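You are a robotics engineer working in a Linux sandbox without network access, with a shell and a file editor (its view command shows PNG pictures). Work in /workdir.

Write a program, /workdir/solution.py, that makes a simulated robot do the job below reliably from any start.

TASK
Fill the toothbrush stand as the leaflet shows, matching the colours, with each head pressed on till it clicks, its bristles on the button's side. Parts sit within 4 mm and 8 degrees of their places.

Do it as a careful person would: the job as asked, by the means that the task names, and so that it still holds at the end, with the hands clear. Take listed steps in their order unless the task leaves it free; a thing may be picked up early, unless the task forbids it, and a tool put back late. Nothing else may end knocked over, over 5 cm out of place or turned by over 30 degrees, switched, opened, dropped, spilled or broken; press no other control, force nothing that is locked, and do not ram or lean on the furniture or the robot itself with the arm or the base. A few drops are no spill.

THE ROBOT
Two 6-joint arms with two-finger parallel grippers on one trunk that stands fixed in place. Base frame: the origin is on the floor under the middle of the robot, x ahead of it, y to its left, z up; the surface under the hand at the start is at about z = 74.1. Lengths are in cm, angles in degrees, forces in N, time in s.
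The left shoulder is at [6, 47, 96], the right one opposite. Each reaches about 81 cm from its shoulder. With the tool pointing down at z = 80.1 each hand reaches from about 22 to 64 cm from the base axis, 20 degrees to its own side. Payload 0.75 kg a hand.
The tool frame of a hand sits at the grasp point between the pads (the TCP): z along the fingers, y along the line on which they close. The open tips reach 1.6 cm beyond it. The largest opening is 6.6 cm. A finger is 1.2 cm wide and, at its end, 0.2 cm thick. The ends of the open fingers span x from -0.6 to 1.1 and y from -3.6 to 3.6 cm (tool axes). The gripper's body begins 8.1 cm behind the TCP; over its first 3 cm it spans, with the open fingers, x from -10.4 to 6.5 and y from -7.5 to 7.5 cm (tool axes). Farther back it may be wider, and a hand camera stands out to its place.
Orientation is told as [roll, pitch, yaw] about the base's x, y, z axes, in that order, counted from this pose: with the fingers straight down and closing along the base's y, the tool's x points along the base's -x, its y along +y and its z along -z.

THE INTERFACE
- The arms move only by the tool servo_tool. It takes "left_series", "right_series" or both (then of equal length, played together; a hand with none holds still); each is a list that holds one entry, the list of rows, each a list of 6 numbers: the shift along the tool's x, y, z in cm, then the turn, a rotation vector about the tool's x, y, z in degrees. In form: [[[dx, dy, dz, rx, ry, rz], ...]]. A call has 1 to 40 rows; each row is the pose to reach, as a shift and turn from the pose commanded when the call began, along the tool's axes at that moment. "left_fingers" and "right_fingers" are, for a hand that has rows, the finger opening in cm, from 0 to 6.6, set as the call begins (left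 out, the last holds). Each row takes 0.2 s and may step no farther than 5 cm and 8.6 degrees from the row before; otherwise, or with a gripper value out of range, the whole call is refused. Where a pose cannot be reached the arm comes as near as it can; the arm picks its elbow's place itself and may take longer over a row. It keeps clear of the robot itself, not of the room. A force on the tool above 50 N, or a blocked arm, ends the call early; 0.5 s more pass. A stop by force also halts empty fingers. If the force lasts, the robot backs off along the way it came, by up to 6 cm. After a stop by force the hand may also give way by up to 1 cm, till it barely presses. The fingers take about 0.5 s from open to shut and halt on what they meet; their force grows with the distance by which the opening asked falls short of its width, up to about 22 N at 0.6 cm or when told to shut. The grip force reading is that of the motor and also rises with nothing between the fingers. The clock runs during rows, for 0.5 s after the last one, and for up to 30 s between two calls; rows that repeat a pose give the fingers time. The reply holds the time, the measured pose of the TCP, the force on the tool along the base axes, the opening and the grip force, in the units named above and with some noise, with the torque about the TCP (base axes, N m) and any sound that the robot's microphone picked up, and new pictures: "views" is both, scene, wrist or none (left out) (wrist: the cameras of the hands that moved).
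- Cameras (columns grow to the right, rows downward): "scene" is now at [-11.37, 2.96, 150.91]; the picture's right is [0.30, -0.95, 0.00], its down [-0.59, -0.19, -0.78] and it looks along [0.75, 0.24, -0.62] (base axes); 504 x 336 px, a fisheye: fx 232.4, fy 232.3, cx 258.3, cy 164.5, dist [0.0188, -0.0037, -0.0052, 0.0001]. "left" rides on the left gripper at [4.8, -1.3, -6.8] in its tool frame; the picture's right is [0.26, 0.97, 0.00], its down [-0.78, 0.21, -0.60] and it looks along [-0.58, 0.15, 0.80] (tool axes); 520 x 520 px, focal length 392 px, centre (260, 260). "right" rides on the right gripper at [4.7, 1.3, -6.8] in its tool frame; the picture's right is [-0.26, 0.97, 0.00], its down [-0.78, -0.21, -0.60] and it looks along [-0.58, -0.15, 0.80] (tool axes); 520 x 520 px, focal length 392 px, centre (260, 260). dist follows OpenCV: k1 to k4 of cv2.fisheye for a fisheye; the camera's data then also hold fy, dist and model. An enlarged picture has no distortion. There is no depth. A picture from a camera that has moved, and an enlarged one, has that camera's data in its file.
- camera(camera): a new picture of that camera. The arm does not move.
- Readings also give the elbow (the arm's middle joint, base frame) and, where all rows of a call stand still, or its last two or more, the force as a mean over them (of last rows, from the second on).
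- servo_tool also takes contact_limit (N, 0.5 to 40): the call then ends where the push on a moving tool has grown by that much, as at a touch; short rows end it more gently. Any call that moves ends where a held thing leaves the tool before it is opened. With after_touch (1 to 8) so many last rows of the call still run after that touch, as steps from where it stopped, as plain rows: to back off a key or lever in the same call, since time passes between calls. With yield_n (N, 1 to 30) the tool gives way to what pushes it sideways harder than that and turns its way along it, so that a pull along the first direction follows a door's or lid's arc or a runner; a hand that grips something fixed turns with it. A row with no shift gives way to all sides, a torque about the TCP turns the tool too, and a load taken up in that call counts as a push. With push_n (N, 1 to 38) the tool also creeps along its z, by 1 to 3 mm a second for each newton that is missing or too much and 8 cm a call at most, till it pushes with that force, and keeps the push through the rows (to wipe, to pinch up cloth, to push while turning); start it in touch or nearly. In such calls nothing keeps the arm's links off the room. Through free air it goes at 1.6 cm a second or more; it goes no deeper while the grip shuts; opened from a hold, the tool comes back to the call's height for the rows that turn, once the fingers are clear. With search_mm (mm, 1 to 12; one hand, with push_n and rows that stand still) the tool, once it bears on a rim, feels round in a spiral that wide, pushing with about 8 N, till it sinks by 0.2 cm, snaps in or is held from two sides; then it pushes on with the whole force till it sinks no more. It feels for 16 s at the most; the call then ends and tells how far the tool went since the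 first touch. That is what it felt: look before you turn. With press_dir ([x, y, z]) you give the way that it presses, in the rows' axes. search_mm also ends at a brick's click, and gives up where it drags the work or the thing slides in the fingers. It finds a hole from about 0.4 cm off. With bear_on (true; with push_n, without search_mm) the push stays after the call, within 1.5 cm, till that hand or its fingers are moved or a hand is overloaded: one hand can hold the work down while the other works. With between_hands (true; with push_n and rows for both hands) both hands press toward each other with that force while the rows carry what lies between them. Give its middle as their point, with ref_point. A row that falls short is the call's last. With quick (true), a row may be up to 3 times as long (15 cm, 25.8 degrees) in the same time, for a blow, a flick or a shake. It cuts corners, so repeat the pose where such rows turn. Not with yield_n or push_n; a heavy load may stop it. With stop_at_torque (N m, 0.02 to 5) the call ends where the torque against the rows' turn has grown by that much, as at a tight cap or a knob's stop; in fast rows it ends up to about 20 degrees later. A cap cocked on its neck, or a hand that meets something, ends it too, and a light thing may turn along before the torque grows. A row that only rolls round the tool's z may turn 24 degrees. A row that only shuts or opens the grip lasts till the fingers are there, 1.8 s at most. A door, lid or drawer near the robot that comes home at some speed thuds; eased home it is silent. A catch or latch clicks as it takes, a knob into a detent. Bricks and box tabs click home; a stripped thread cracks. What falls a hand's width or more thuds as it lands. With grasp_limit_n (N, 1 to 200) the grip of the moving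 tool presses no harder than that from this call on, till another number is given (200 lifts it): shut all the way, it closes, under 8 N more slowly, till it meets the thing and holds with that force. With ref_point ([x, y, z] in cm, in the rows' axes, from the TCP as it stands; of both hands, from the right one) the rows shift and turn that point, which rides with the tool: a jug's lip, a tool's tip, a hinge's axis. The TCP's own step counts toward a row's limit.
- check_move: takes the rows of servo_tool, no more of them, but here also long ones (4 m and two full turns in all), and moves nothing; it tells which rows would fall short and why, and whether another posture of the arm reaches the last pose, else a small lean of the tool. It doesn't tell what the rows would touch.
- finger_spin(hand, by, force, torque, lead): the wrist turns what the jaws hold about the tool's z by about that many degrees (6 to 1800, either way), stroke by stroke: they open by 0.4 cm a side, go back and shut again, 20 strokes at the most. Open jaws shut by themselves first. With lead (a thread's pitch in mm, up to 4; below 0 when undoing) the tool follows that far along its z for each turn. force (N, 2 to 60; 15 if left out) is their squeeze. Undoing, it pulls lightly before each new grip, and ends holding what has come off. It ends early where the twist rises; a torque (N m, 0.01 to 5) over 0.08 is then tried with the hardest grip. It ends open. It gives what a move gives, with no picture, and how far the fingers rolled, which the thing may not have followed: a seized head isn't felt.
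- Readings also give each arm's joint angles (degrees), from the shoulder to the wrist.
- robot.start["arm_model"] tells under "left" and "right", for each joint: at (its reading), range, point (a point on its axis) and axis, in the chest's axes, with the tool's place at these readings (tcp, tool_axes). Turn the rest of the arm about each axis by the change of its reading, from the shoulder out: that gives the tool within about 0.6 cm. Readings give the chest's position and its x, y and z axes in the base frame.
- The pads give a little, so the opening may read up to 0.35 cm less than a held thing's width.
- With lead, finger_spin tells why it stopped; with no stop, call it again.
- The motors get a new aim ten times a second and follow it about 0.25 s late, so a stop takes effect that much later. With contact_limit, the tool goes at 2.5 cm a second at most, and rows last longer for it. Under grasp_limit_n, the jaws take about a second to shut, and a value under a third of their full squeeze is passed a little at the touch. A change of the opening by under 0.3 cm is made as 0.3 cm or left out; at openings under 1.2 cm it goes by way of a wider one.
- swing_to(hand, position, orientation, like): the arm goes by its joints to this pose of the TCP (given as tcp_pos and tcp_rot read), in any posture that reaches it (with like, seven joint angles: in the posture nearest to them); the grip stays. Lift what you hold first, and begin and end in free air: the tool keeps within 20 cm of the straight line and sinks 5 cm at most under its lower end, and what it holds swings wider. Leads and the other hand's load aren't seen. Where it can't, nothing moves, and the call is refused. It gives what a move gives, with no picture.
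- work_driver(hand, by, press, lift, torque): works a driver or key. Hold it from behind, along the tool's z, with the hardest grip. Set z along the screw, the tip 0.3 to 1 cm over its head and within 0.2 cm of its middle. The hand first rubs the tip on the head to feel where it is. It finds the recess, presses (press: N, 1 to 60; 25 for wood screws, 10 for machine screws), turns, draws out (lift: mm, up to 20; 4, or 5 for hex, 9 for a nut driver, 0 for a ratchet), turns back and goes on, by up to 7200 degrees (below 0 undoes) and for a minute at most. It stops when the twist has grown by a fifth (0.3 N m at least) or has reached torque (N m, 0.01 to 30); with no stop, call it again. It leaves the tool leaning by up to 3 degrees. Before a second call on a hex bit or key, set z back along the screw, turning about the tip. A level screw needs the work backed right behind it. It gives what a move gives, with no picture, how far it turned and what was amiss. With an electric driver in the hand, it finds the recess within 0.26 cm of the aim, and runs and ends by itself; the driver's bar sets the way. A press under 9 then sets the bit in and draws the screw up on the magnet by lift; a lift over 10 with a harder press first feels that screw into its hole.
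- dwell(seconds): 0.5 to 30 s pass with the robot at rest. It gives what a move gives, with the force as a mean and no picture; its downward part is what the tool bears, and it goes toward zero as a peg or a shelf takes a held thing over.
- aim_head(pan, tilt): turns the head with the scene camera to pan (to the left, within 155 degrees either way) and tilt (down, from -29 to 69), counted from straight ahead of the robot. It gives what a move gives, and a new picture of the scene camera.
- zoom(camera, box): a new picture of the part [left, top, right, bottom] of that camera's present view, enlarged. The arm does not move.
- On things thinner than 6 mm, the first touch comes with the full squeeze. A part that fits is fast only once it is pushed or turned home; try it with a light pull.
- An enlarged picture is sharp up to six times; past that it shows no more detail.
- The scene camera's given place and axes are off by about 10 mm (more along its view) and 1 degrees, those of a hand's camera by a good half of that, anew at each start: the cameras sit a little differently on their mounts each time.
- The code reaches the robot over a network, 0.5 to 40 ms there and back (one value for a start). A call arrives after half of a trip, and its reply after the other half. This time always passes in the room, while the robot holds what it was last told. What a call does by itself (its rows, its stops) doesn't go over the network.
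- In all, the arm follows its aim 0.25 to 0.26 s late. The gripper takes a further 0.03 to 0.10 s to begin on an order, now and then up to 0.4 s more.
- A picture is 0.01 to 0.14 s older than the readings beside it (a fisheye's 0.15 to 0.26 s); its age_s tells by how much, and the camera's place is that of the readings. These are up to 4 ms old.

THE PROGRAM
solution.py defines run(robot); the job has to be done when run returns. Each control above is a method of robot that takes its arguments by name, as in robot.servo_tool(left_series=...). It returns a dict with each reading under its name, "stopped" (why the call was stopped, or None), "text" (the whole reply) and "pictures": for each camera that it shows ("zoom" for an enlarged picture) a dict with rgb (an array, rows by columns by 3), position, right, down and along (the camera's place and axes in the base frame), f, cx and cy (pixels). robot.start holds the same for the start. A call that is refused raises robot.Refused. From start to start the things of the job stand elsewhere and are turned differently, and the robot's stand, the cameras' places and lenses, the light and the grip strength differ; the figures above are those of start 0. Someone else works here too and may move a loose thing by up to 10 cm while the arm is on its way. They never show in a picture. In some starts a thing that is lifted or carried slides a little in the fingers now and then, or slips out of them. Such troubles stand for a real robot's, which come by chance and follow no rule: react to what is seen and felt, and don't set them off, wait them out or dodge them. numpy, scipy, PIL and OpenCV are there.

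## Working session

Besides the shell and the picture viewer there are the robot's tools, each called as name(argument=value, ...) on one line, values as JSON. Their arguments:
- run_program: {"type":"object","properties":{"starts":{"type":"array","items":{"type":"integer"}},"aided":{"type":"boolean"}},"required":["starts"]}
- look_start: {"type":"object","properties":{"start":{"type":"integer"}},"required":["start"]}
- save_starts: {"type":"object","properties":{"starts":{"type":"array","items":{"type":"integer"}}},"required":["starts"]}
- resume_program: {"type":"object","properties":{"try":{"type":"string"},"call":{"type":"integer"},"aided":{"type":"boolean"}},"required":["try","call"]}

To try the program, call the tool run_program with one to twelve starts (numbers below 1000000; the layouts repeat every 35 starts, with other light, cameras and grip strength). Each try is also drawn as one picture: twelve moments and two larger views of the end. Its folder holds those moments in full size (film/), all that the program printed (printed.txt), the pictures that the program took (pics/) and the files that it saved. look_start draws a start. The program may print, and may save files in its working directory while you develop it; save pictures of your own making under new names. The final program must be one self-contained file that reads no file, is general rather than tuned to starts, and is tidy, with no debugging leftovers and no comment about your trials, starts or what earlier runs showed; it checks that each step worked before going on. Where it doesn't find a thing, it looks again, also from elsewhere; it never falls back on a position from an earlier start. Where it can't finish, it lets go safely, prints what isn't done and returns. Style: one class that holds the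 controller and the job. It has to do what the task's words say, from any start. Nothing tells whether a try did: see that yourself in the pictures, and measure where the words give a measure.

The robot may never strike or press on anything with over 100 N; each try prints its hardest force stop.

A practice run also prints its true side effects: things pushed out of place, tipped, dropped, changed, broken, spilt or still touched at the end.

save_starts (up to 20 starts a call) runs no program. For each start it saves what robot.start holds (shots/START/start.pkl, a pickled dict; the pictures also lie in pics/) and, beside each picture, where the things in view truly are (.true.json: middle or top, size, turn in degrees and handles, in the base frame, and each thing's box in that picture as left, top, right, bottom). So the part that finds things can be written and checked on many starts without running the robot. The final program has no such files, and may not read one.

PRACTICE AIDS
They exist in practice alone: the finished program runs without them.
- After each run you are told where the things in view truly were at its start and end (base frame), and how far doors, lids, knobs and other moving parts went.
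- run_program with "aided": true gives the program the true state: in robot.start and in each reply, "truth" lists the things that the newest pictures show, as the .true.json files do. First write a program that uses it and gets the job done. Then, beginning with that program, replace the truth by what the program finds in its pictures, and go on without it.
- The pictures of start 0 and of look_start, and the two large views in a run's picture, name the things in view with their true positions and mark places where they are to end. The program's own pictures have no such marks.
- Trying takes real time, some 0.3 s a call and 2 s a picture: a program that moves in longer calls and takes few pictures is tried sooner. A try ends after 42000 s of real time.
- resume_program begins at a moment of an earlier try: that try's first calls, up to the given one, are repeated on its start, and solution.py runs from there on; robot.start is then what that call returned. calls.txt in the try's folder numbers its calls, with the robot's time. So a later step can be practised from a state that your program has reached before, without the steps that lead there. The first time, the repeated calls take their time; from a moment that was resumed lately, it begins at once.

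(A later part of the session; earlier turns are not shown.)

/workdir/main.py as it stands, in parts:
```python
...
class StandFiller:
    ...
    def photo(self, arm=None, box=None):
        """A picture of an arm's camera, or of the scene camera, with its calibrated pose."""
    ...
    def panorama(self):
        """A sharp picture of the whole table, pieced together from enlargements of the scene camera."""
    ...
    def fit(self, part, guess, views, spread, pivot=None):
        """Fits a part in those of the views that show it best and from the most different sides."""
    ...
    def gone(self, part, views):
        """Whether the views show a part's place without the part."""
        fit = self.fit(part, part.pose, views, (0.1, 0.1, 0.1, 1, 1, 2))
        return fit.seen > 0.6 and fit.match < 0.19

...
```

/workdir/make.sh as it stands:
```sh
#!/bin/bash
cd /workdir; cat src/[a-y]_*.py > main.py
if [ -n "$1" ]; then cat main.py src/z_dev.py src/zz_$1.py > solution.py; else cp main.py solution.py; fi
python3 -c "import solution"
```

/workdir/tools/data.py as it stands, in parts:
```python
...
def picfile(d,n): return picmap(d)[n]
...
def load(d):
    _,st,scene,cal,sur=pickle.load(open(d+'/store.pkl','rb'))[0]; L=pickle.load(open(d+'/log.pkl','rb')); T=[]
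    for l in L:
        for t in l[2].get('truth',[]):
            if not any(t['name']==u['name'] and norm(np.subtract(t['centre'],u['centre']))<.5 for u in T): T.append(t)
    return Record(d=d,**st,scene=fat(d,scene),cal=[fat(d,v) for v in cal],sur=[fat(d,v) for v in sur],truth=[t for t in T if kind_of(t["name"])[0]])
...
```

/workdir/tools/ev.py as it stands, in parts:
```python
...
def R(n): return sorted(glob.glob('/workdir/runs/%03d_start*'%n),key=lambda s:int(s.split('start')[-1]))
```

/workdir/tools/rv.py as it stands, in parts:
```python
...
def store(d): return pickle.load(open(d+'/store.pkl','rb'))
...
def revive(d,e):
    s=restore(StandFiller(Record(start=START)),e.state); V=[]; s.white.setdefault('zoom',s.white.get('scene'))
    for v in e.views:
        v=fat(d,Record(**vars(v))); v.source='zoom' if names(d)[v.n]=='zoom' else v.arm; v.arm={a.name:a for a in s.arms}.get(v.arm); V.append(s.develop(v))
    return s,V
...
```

```bash
cd /workdir; cat tools/replay.py; cat tools/ev.py; grep -n "def panorama" -A32 main.py; grep -n "    def fit(" -A22 main.py; sed -n 598,640p main.py; tail -15 runs/036_start616/calls.txt | cut -c1-160
```

```text
"""replay.py 29_492: feeds a run's recorded replies to main.py and tells where its calls first differ"""
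import sys; sys.path.insert(0,'/workdir/tools')
from ev import *
d=rundir(sys.argv[1]); L=pickle.load(open(d+'/log.pkl','rb'))
def reply(n):
    r=dict(L[n][2]); r['pictures']={k:dict(v,rgb=cv2.imread(picfile(d,n) if n else d+'/pics/000_%s.png'%k)[...,::-1].copy()) for k,v in r['pictures'].items()}; return r
class Fake:
    class Refused(Exception): pass
    start=reply(0); n=0; worst=0
    def __getattr__(s,name):
        def f(**kw):
            s.n+=1
            if s.n>=len(L): sys.exit('log ended')
            a,b=L[s.n][:2]
            if a!=name or set(b)!=set(kw) or any(np.shape(kw[k])!=np.shape(b[k]) for k in kw): sys.exit('%s differs at %d %s %s worst so far %g'%(d,s.n,a,name,s.worst))
            e=max([np.abs(np.subtract(kw[k],b[k])).max() for k in kw if not isinstance(kw[k],str)]+[0]); s.worst=max(s.worst,e)
            if e>3: sys.exit('%s off at %d by %g'%(d,s.n,e))
            return reply(s.n)
        return f
r=Fake(); StandFiller(r).work(); print(d,'replayed',r.n,'of',len(L)-1,'worst',r.worst)
import sys; sys.path.insert(0,'/workdir/tools')
from rv import *
def yaw(P): return np.degrees(np.arctan2(P[1,0],P[0,0]))
def events(runs,kind,first=True):
    """measure events; tag: rest (untouched), held, set (after put)"""
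    for d in runs:
        touched=set()
        for e in store(d):
            if e.what!='measure': continue
            p=e.state['parts'][e.part]; held=any(a['load']==e.part for a in e.state['arms'])
            if held: touched.add(e.part)
            e.tag='held' if held else 'set' if e.part in touched else 'rest'; e.d=d; e.id='%s/%d'%(d.split('start')[-1],e.n)
            if p['kind']==kind or kind is None: yield e
def R(n): return sorted(glob.glob('/workdir/runs/%03d_start*'%n),key=lambda s:int(s.split('start')[-1]))
933:    def panorama(self):
934-        """A sharp picture of the whole table, pieced together from enlargements of the scene camera."""
935-        middle, side = np.array([self.lens['cx'], self.lens['cy'] - 10]), np.shape(self.lens['rgb'])[1] / 6
936-        wide = self.photo(box=np.r_[middle - (1.8 * side, side), middle + (1.8 * side, side)])
937-        view = Record(**{**vars(wide), 'f': 1250.0, 'centre': np.array([920.0, 500.0])})
938-        frame = (1840, 880)
939-
940-        def spread(tile, image):
941-            scale = view.f / tile.f
942-            mapping = np.c_[scale * np.eye(2), view.centre - scale * tile.centre]
943-            return cv2.warpAffine(image.astype(np.float32), mapping, frame)
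944-
945-        rough = spread(wide, wide.rgb)
946-        total, weights = rough * 1e-3, np.full(frame[::-1], 1e-3, np.float32)
947-        for place in grid((-1.3, -0.44, 0.44, 1.3), (-0.43, 0.43)):
948-            tile = self.photo(box=np.r_[middle + (place - 0.5) * side, middle + (place + 0.5) * side])
949-            rows, columns = (ramp(np.minimum(np.arange(n), np.arange(n)[::-1]), 2, 25) for n in tile.rgb.shape[:2])
950-            weight, image = spread(tile, np.outer(rows, columns)), spread(tile, tile.rgb)
951-            usable = (weight > 0.5) & (rough[..., 1] > 30) & (np.maximum(rough, image).max(2) < 235)
952-            gain = rough[usable].sum() / image[usable].sum() if usable.any() else 1
953-            total += image * (gain * weight[..., None])
954-            weights += weight
955-        view.rgb = np.clip(total / weights[..., None] + 0.5, 0, 255).astype(np.uint8)
956-        return self.develop(view)
957-
958-    def viewpoints(self, arm, point, distances, count=2500):
959-        """Clear postures in which the hand's camera shows the point above its fingers."""
960-        def draw(low, high):
961-            return self.random.uniform(low, high, count)
962-
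963-        cameras = (shift(point) @ turn(Z, draw(-180, 180)) @ turn(Y, draw(125, 178)) @ shift(0, 0, -draw(*distances))
964-                   @ turn(Z, draw(20, 160)) @ turn(X, -17))
965-        joints = self.joints_for(arm, cameras @ inv(arm.camera @ arm.mount))
1139:    def fit(self, part, guess, views, spread, pivot=None):
1140-        """Fits a part in those of the views that show it best and from the most different sides."""
1141-        blockers = self.screens + self.part_solids([part])
1142-        if len(views) > 6:
1143-            axis = apply(guess, np.outer(np.linspace(0.1, 1, 5), UP * part.shape.height))
1144-            eyes = np.array([view.pose[:3, 3] for view in views]) - axis[2]
1145-            worth = np.array([view.f * in_sight(view, axis, blockers + view.robot, 10).mean() ** 2
1146-                              for view in views]) / norm(eyes, axis=1).clip(25)
1147-            chosen = []
1148-            for _ in range(6):
1149-                best = worth.argmax()
1150-                chosen.append(views[best])
1151-                worth *= ramp(angle_between(eyes, eyes[best]), -15, 35)
1152-                worth[best] = -1
1153-            views = chosen
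1154-        fit = fit_part(part.shape, guess, views, blockers, np.array(spread, float), pivot)
1155-        fit.match = fit.edges * fit.colours ** 0.5
1156-        fit.quality = fit.match * ramp(fit.seen, 0, 0.8 if len(views) <= 3 else 3)
1157-        fit.found = fit.match > 0.235 and fit.quality > 0.19
1158-        return fit
1159-
1160-    def colour_map(self, colour, views):
1161-        """A function that gives, for a height, how well the views agree on that colour over the table."""
def fit_part(shape, guess, views, blockers, spread, pivot=None):
    """The pose near the guess in which a part's outline best meets the edges in the views.

    spread tells how far off the guess may be, along and about the axes of the pivot, a pose on the part.
    The result has the pose, how well edges and colours agree (0 to 1), how much edge bears
    the pose out, and how many whole outlines were in sight.
    """
    pivot = shift(UP * shape.height / 2) if pivot is None else pivot
    distances = [norm(view.pose[:3, 3] - guess[:3, 3]) for view in views]
    spread = np.r_[spread, np.repeat(0.015 + 0.0007 * np.array(distances), 2)]
    lever = max(norm(shape.corners - pivot[:3, 3], axis=1).max() * spread[3:5].max(), shape.radius * spread[5])
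    reach = min(2 * np.hypot(spread[:3].max(), np.radians(lever)), 2.2)
    pose, random = guess, np.random.default_rng(0)
    for scope, tries in ((reach, 400), (max(reach / 2.5, 0.25), 40), (0.2, 1)):
        marks = gather_marks(shape, pose, pivot, views, blockers, scope)
        if marks is None:
            return Record(pose=guess, edges=0.0, colours=0.0, seen=0.0, evidence=0.0)
        so_far = np.r_[untwist(inv(guess @ pivot) @ pose @ pivot), np.zeros(2 * len(views))]

        def agreement(steps, slack):
            misses = marks.offset - (steps @ marks.follow.T)[..., None]
            merit = marks.merit * np.exp(-0.5 * (misses / np.hypot(marks.noise, slack)[:, None]) ** 2)
            return misses, merit, merit.max(2) @ marks.weight - 0.7 * (((steps + so_far) / spread) ** 2).sum(1)

        steps = random.normal(0, spread * min(scope / reach, 1), (tries, len(spread)))
        steps[0] = steps[:, 6:] = 0
        steps = steps[np.argsort(-agreement(steps, scope / 6)[2])[:12]]
        for slack in scope * np.array([0.2, 0.15, 0.1, 0.07, 0.04, 0, 0]):
            misses, merit, _ = agreement(steps, slack)
            pull = merit ** 3 + 1e-30
            weighted = (0.4 * merit.max(2) * marks.weight / (marks.noise ** 2 + slack ** 2))[:, None] * marks.follow.T
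            stiffness = weighted @ marks.follow + np.diag(spread ** -2)
            miss = (pull * misses).sum(2) / pull.sum(2)
            force = weighted @ miss[..., None] - ((steps + so_far) / spread ** 2)[..., None]
            steps = steps + np.linalg.solve(stiffness, force)[..., 0]
        _, merit, score = agreement(steps, 0)
        best = score.argmax()
        pose = pose @ pivot @ twist(steps[best]) @ inv(pivot)
    edges = merit[best].max(1) @ marks.weight / marks.weight.sum()
    return Record(pose=pose, edges=edges, evidence=(edges - 0.25) * marks.weight.sum(), seen=marks.share.sum(),
                  colours=colour_match(shape, pose, views, blockers))


1287 2129.3 s zoom
1288 2129.5 s zoom
1289 2129.8 s camera
1290 2129.9 s camera
1291 2129.9 s zoom
1292 2130.0 s zoom
1293 2130.2 s zoom
1294 2130.4 s zoom
1295 2130.5 s zoom
1296 2130.7 s zoom
1297 2130.8 s zoom
1298 2131.0 s zoom
1299 2131.2 s zoom
1300 2131.5 s camera
1301 2131.5 s camera
```

```bash
cd /workdir; python3 -c "
import cv2,numpy as np
rows=[]
for d,a in (('616',1353),('618',1333)):
    ims=[cv2.imread(f'runs/036_start{d}/pics/{n}_zoom.png') for n in range(a,a+9)]
    print([None if i is None else i.shape for i in ims])
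    rows.append(np.hstack([cv2.resize(i,(200,133)) for i in ims if i is not None]))
cv2.imwrite('/tmp/a.png',np.vstack(rows))
"
```

```text
[(504, 504, 3), (504, 504, 3), (504, 504, 3), (504, 504, 3), (504, 504, 3), (504, 504, 3), (504, 504, 3), (504, 504, 3), (504, 504, 3)]
[(504, 504, 3), (504, 504, 3), (504, 504, 3), (504, 504, 3), (504, 504, 3), (504, 504, 3), (504, 504, 3), (504, 504, 3), (504, 504, 3)]
```

```bash
cd /workdir; python3 -c "
import cv2,numpy as np
rows=[]
for d,a in (('616',1353),('618',1333)):
    ims=[cv2.imread(f'runs/036_start{d}/pics/{n}_zoom.png') for n in (a+3,a+5)]+[cv2.resize(cv2.imread(f'runs/036_start{d}/pics/{a+9}_left.png'),(504,504))]
    rows.append(np.hstack(ims))
cv2.imwrite('/tmp/a.png',np.vstack(rows))
"
```

```text
(no output)
```

View /tmp/a.png

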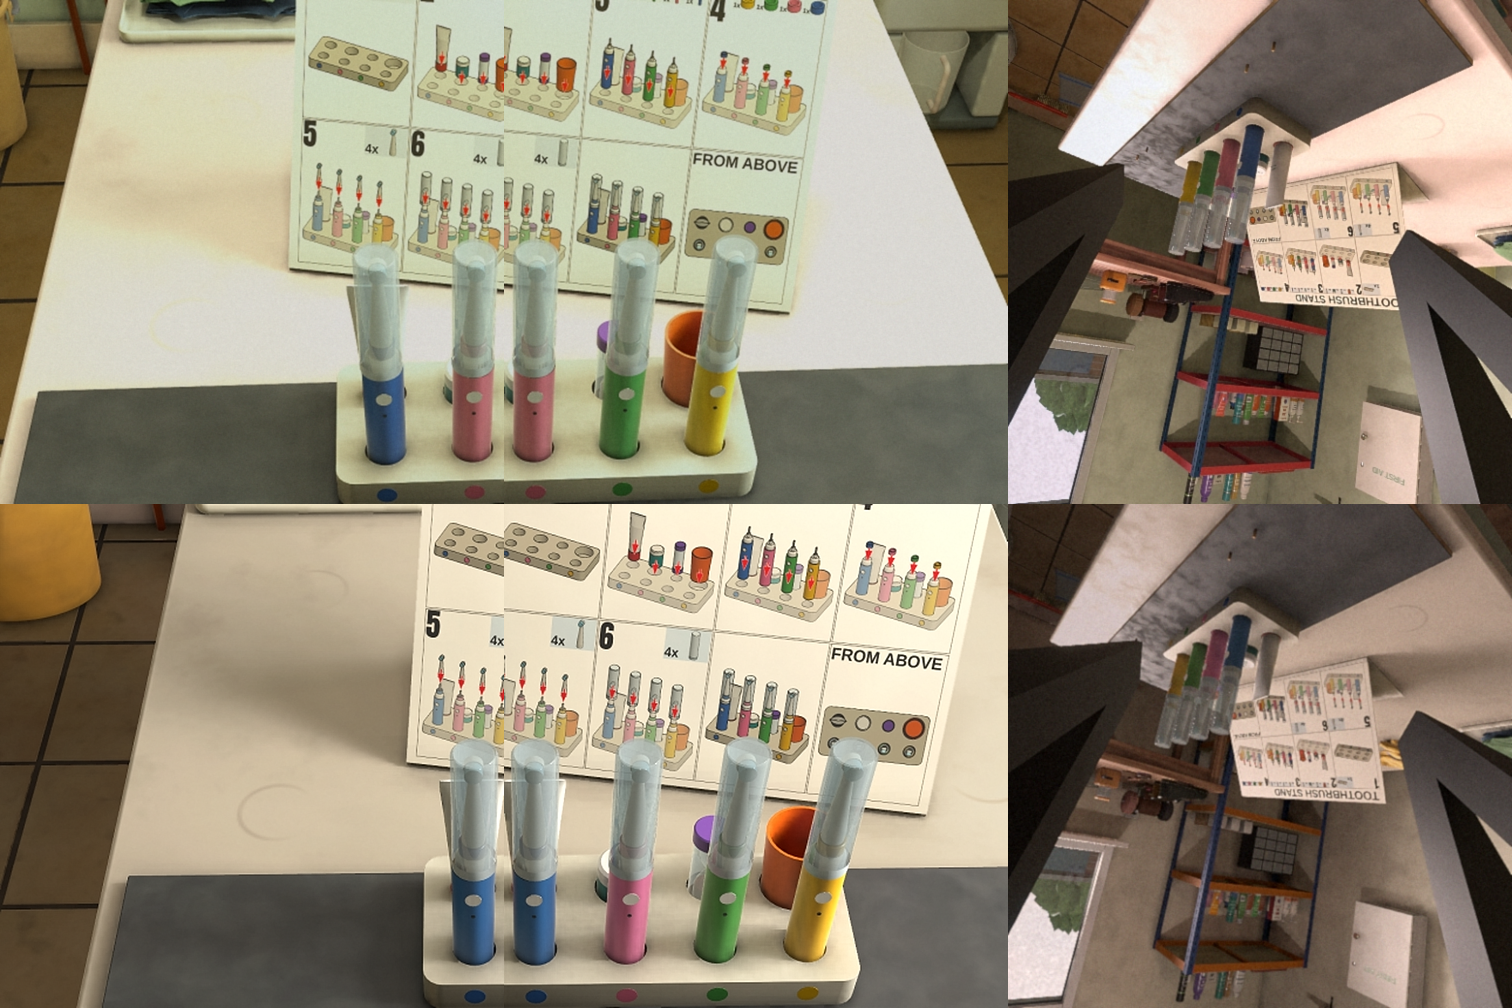

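```bash
cd /workdir; export OMP_NUM_THREADS=1 OPENBLAS_NUM_THREADS=1; cat > tools/endcheck2.py <<'E'
import sys,collections; sys.path.insert(0,'/workdir/tools')
from ev import *
D=collections.defaultdict(list)
for d in R(29)+R(30)+R(31):
    if d.endswith('496'): continue
    L=pickle.load(open(d+'/log.pkl','rb')); s,_=revive(d,store(d)[-1])
    class Fake:
        class Refused(Exception): pass
        n=len(L)-12
        def __getattr__(f,name):
            def g(**kw):
                f.n+=1; assert L[f.n][0]==name
                r=dict(L[f.n][2]); r['pictures']={k:dict(v,rgb=cv2.imread(picfile(d,f.n))[...,::-1].copy()) for k,v in r['pictures'].items()}; return r
            return g
    s.robot=Fake(); V=[s.panorama()]+[s.photo(a) for a in s.arms]
    for p in s.parts:
        f=s.fit(p,p.pose,V,(.1,.1,.1,1,1,2)); g=s.fit(p,p.pose,V[:1],(.1,.1,.1,1,1,2)); D[p.kind].append((f.seen,f.match,g.seen,g.match))
np.set_printoptions(precision=2,suppress=True,linewidth=200)
for k,v in D.items():
    v=np.array(v)
    print(k,len(v),'all views: seen',np.percentile(v[:,0],[0,50,100]),'low matches',np.sort(v[v[:,0]>.6,1])[:5],'>1',np.sort(v[v[:,0]>1,1])[:5],'| panorama: seen',np.percentile(v[:,2],[0,50,100]),np.sort(v[v[:,2]>.6,3])[:5])
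E
python3 tools/endcheck2.py; grep -n "self.gone(\|self.overview(" main.py
```

```text
tube 35 all views: seen [1.05 1.1  1.47] low matches [0.34 0.37 0.37 0.37 0.38] >1 [0.34 0.37 0.37 0.37 0.38] | panorama: seen [0.25 0.29 0.37] []
floss 35 all views: seen [0.41 0.55 0.9 ] low matches [0.2  0.22 0.24 0.25 0.26] >1 [] | panorama: seen [0.17 0.22 0.33] []
timer 35 all views: seen [0.22 0.53 0.95] low matches [0.58 0.6  0.61 0.7  0.73] >1 [] | panorama: seen [0.   0.22 0.42] []
mug 35 all views: seen [0.55 1.   1.26] low matches [0.43 0.48 0.49 0.5  0.51] >1 [0.48 0.49 0.51 0.52 0.54] | panorama: seen [0.17 0.34 0.57] []
handle 140 all views: seen [0.82 0.95 1.09] low matches [0.43 0.44 0.44 0.44 0.46] >1 [0.43 0.44 0.44 0.46 0.48] | panorama: seen [0.32 0.34 0.36] []
ring 140 all views: seen [0. 0. 0.] low matches [] >1 [] | panorama: seen [0. 0. 0.] []
head 140 all views: seen [0.   0.   0.26] low matches [] >1 [] | panorama: seen [0.  0.  0.1] []
cover 140 all views: seen [2.29 2.63 3.  ] low matches [0.39 0.41 0.41 0.41 0.41] >1 [0.39 0.41 0.41 0.41 0.41] | panorama: seen [1. 1. 1.] [0.37 0.38 0.39 0.4  0.4 ]
1757:        views = self.overview()
1759:            if part.pose is not None and not part.done and self.gone(part, views):
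1874:        views = self.overview()
1875:        self.faults += [f'the {p.name} is no longer to be seen in its place' for p in self.parts if self.gone(p, views)]
```

```bash
cd /workdir; export OMP_NUM_THREADS=1 OPENBLAS_NUM_THREADS=1; F=$(grep -l "def gone" src/[a-y]_*.py); G=$(grep -l "def look_over" src/[a-y]_*.py); echo $F $G; python3 - "$F" "$G" <<'E'
import sys
def sub(p,a,b):
    t=open(p).read()
    if b in t: print('already'); return
    assert t.count(a)==1,(a,t.count(a)); open(p,'w').write(t.replace(a,b))
F,G=sys.argv[1:]
sub(F,'''    def gone(self, part, views):
        """Whether the views show a part's place without the part."""
''','''    def gone(self, part, views, share=0.6):
        """Whether the views show a part's place, at least that share of its outline, without the part."""
''')
sub(F,'return fit.seen > 0.6 and fit.match < 0.19','return fit.seen > share and fit.match < 0.19')
sub(G,'''        self.faults += [f'the {p.name} is no longer to be seen in its place' for p in self.parts if self.gone(p, views)]
''','''        self.faults += [f'the {part.name} is no longer to be seen in its place'
                        for part in self.parts if self.gone(part, views, 0.8)]
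''')
E
./make.sh; awk 'length>120' main.py; diff runs/036_start616/solution.py solution.py; sed -i 's/v\[:,0\]>1,/v[:,0]>.8,/; s/>1'"'"'/>0.8'"'"'/' tools/endcheck2.py; python3 tools/endcheck2.py | cut -d'|' -f1
```

```text
src/i_job.py src/i_job.py
1750,1751c1750,1751
<     def gone(self, part, views):
<         """Whether the views show a part's place without the part."""
---
>     def gone(self, part, views, share=0.6):
>         """Whether the views show a part's place, at least that share of its outline, without the part."""
1753c1753
<         return fit.seen > 0.6 and fit.match < 0.19
---
>         return fit.seen > share and fit.match < 0.19
1875c1875,1876
<         self.faults += [f'the {p.name} is no longer to be seen in its place' for p in self.parts if self.gone(p, views)]
---
>         self.faults += [f'the {part.name} is no longer to be seen in its place'
>                         for part in self.parts if self.gone(part, views, 0.8)]
tube 35 all views: seen [1.05 1.1  1.47] low matches [0.34 0.37 0.37 0.37 0.38] >0.8 [0.34 0.37 0.37 0.37 0.38] 
floss 35 all views: seen [0.41 0.55 0.9 ] low matches [0.2  0.22 0.24 0.25 0.26] >0.8 [0.24 0.25 0.27 0.28 0.33] 
timer 35 all views: seen [0.22 0.53 0.95] low matches [0.58 0.6  0.61 0.7  0.73] >0.8 [0.58 0.61 0.7  0.76] 
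mug 35 all views: seen [0.55 1.   1.26] low matches [0.43 0.48 0.49 0.5  0.51] >0.8 [0.43 0.48 0.49 0.5  0.51] 
handle 140 all views: seen [0.82 0.95 1.09] low matches [0.43 0.44 0.44 0.44 0.46] >0.8 [0.43 0.44 0.44 0.44 0.46] 
ring 140 all views: seen [0. 0. 0.] low matches [] >0.8 [] 
head 140 all views: seen [0.   0.   0.26] low matches [] >0.8 [] 
cover 140 all views: seen [2.29 2.63 3.  ] low matches [0.39 0.41 0.41 0.41 0.41] >0.8 [0.39 0.41 0.41 0.41 0.41] 
```

```bash
cd /workdir; sed -n 1,28p main.py; grep -n "#" main.py | cut -c1-150; grep -n -i "trial\|debug\|earlier run\|todo\|print(" main.py
```

```text
"""Fills the toothbrush stand as its leaflet shows.

The stand's eight holes serve as a target to calibrate both arms and all cameras.  Each part
is found by its colours, located by fitting its outline in several pictures, carried along a
planned path (by way of the mat where it needs another grip or the other hand), measured
again in the fingers, set into its place and checked there.

Lengths are in cm, angles in degrees.  A pose is a 4 x 4 matrix.  A part's z runs up its axis
from its foot; the button of a handle and the bristles of a head point along its -x.  The
stand's origin is the middle of its top, with x to its back and y to its left.
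"""
import heapq
import itertools
from contextlib import suppress
from types import SimpleNamespace as Record

import cv2
import numpy as np
from numpy.linalg import inv, norm
from scipy.optimize import least_squares
from scipy.spatial import ConvexHull
from scipy.spatial.transform import Rotation

X, Y, Z = 0, 1, 2
UP = np.array([0.0, 0.0, 1.0])


# ---------------------------------------------------------------------------- geometry
28:# ---------------------------------------------------------------------------- geometry
142:# ---------------------------------------------------------------------------- the arms
221:# ---------------------------------------------------------------------------- the things
223:# x, y and radius of the stand's holes: the front row, then the back row, each from the left.
235:# Each kind of part at unit size, as turned bodies.  A body lists, from its foot up, a height, a
236:# radius (or half-widths along x and y) and the colour up to the next entry.
266:# The colour by which a kind is looked for, places (x, z) inside that colour, and the radius of its patch.
331:# The turn after which a kind that isn't round looks the same again.
333:# How each kind is gripped: the opening to come with, the least and greatest width between the pads and, best
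334:# first, the styles of grip: the fingertips' height on the part and the place (x, z) on the pads that meets its axis.
343:# Up to what height a kind may be taken between the very tips where nothing else reaches it.
345:# The squeeze, in N, for kinds that give in a full grip.
348:# How far over a place a part moves straight up or down, and how far over it it is lined up.
350:# What a plan is charged for setting a part down on the way.
352:# The place of a part that is in no seat.
354:# The peg on which a new head stands, and the room round the stand that is shunned till it has been looked over.
357:# How far a part is likely to be, and how far it may be, from where it is taken to be: along and about three axes.
361:# Ways in which a part may have slid in the fingers: how far along its axis, and by what angle about the pads.
364:# For what goes onto a handle: the height of its seat there, and of the top that it has to pass.
366:# The stretch of table (least and greatest x and y) that is searched, and the width of its cells.
370:# ---------------------------------------------------------------------------- pictures
478:# Hue, its half-range and the saturation from which a colour counts.
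689:    # ------------------------------------------------------------------------ moving
889:    # ------------------------------------------------------------------------ looking
1120:    # ------------------------------------------------------------------------ finding the parts
1299:    # ------------------------------------------------------------------------ planning
1468:    # ------------------------------------------------------------------------ taking and setting down
1724:    # ------------------------------------------------------------------------ the job
1825:            print(f'Trying again: {trouble}.')
1845:                print(f'Trying again: {trouble}.')
1901:        print(f"Not done: {'; '.join(self.faults)}." if self.faults else 'The stand is filled.')
```

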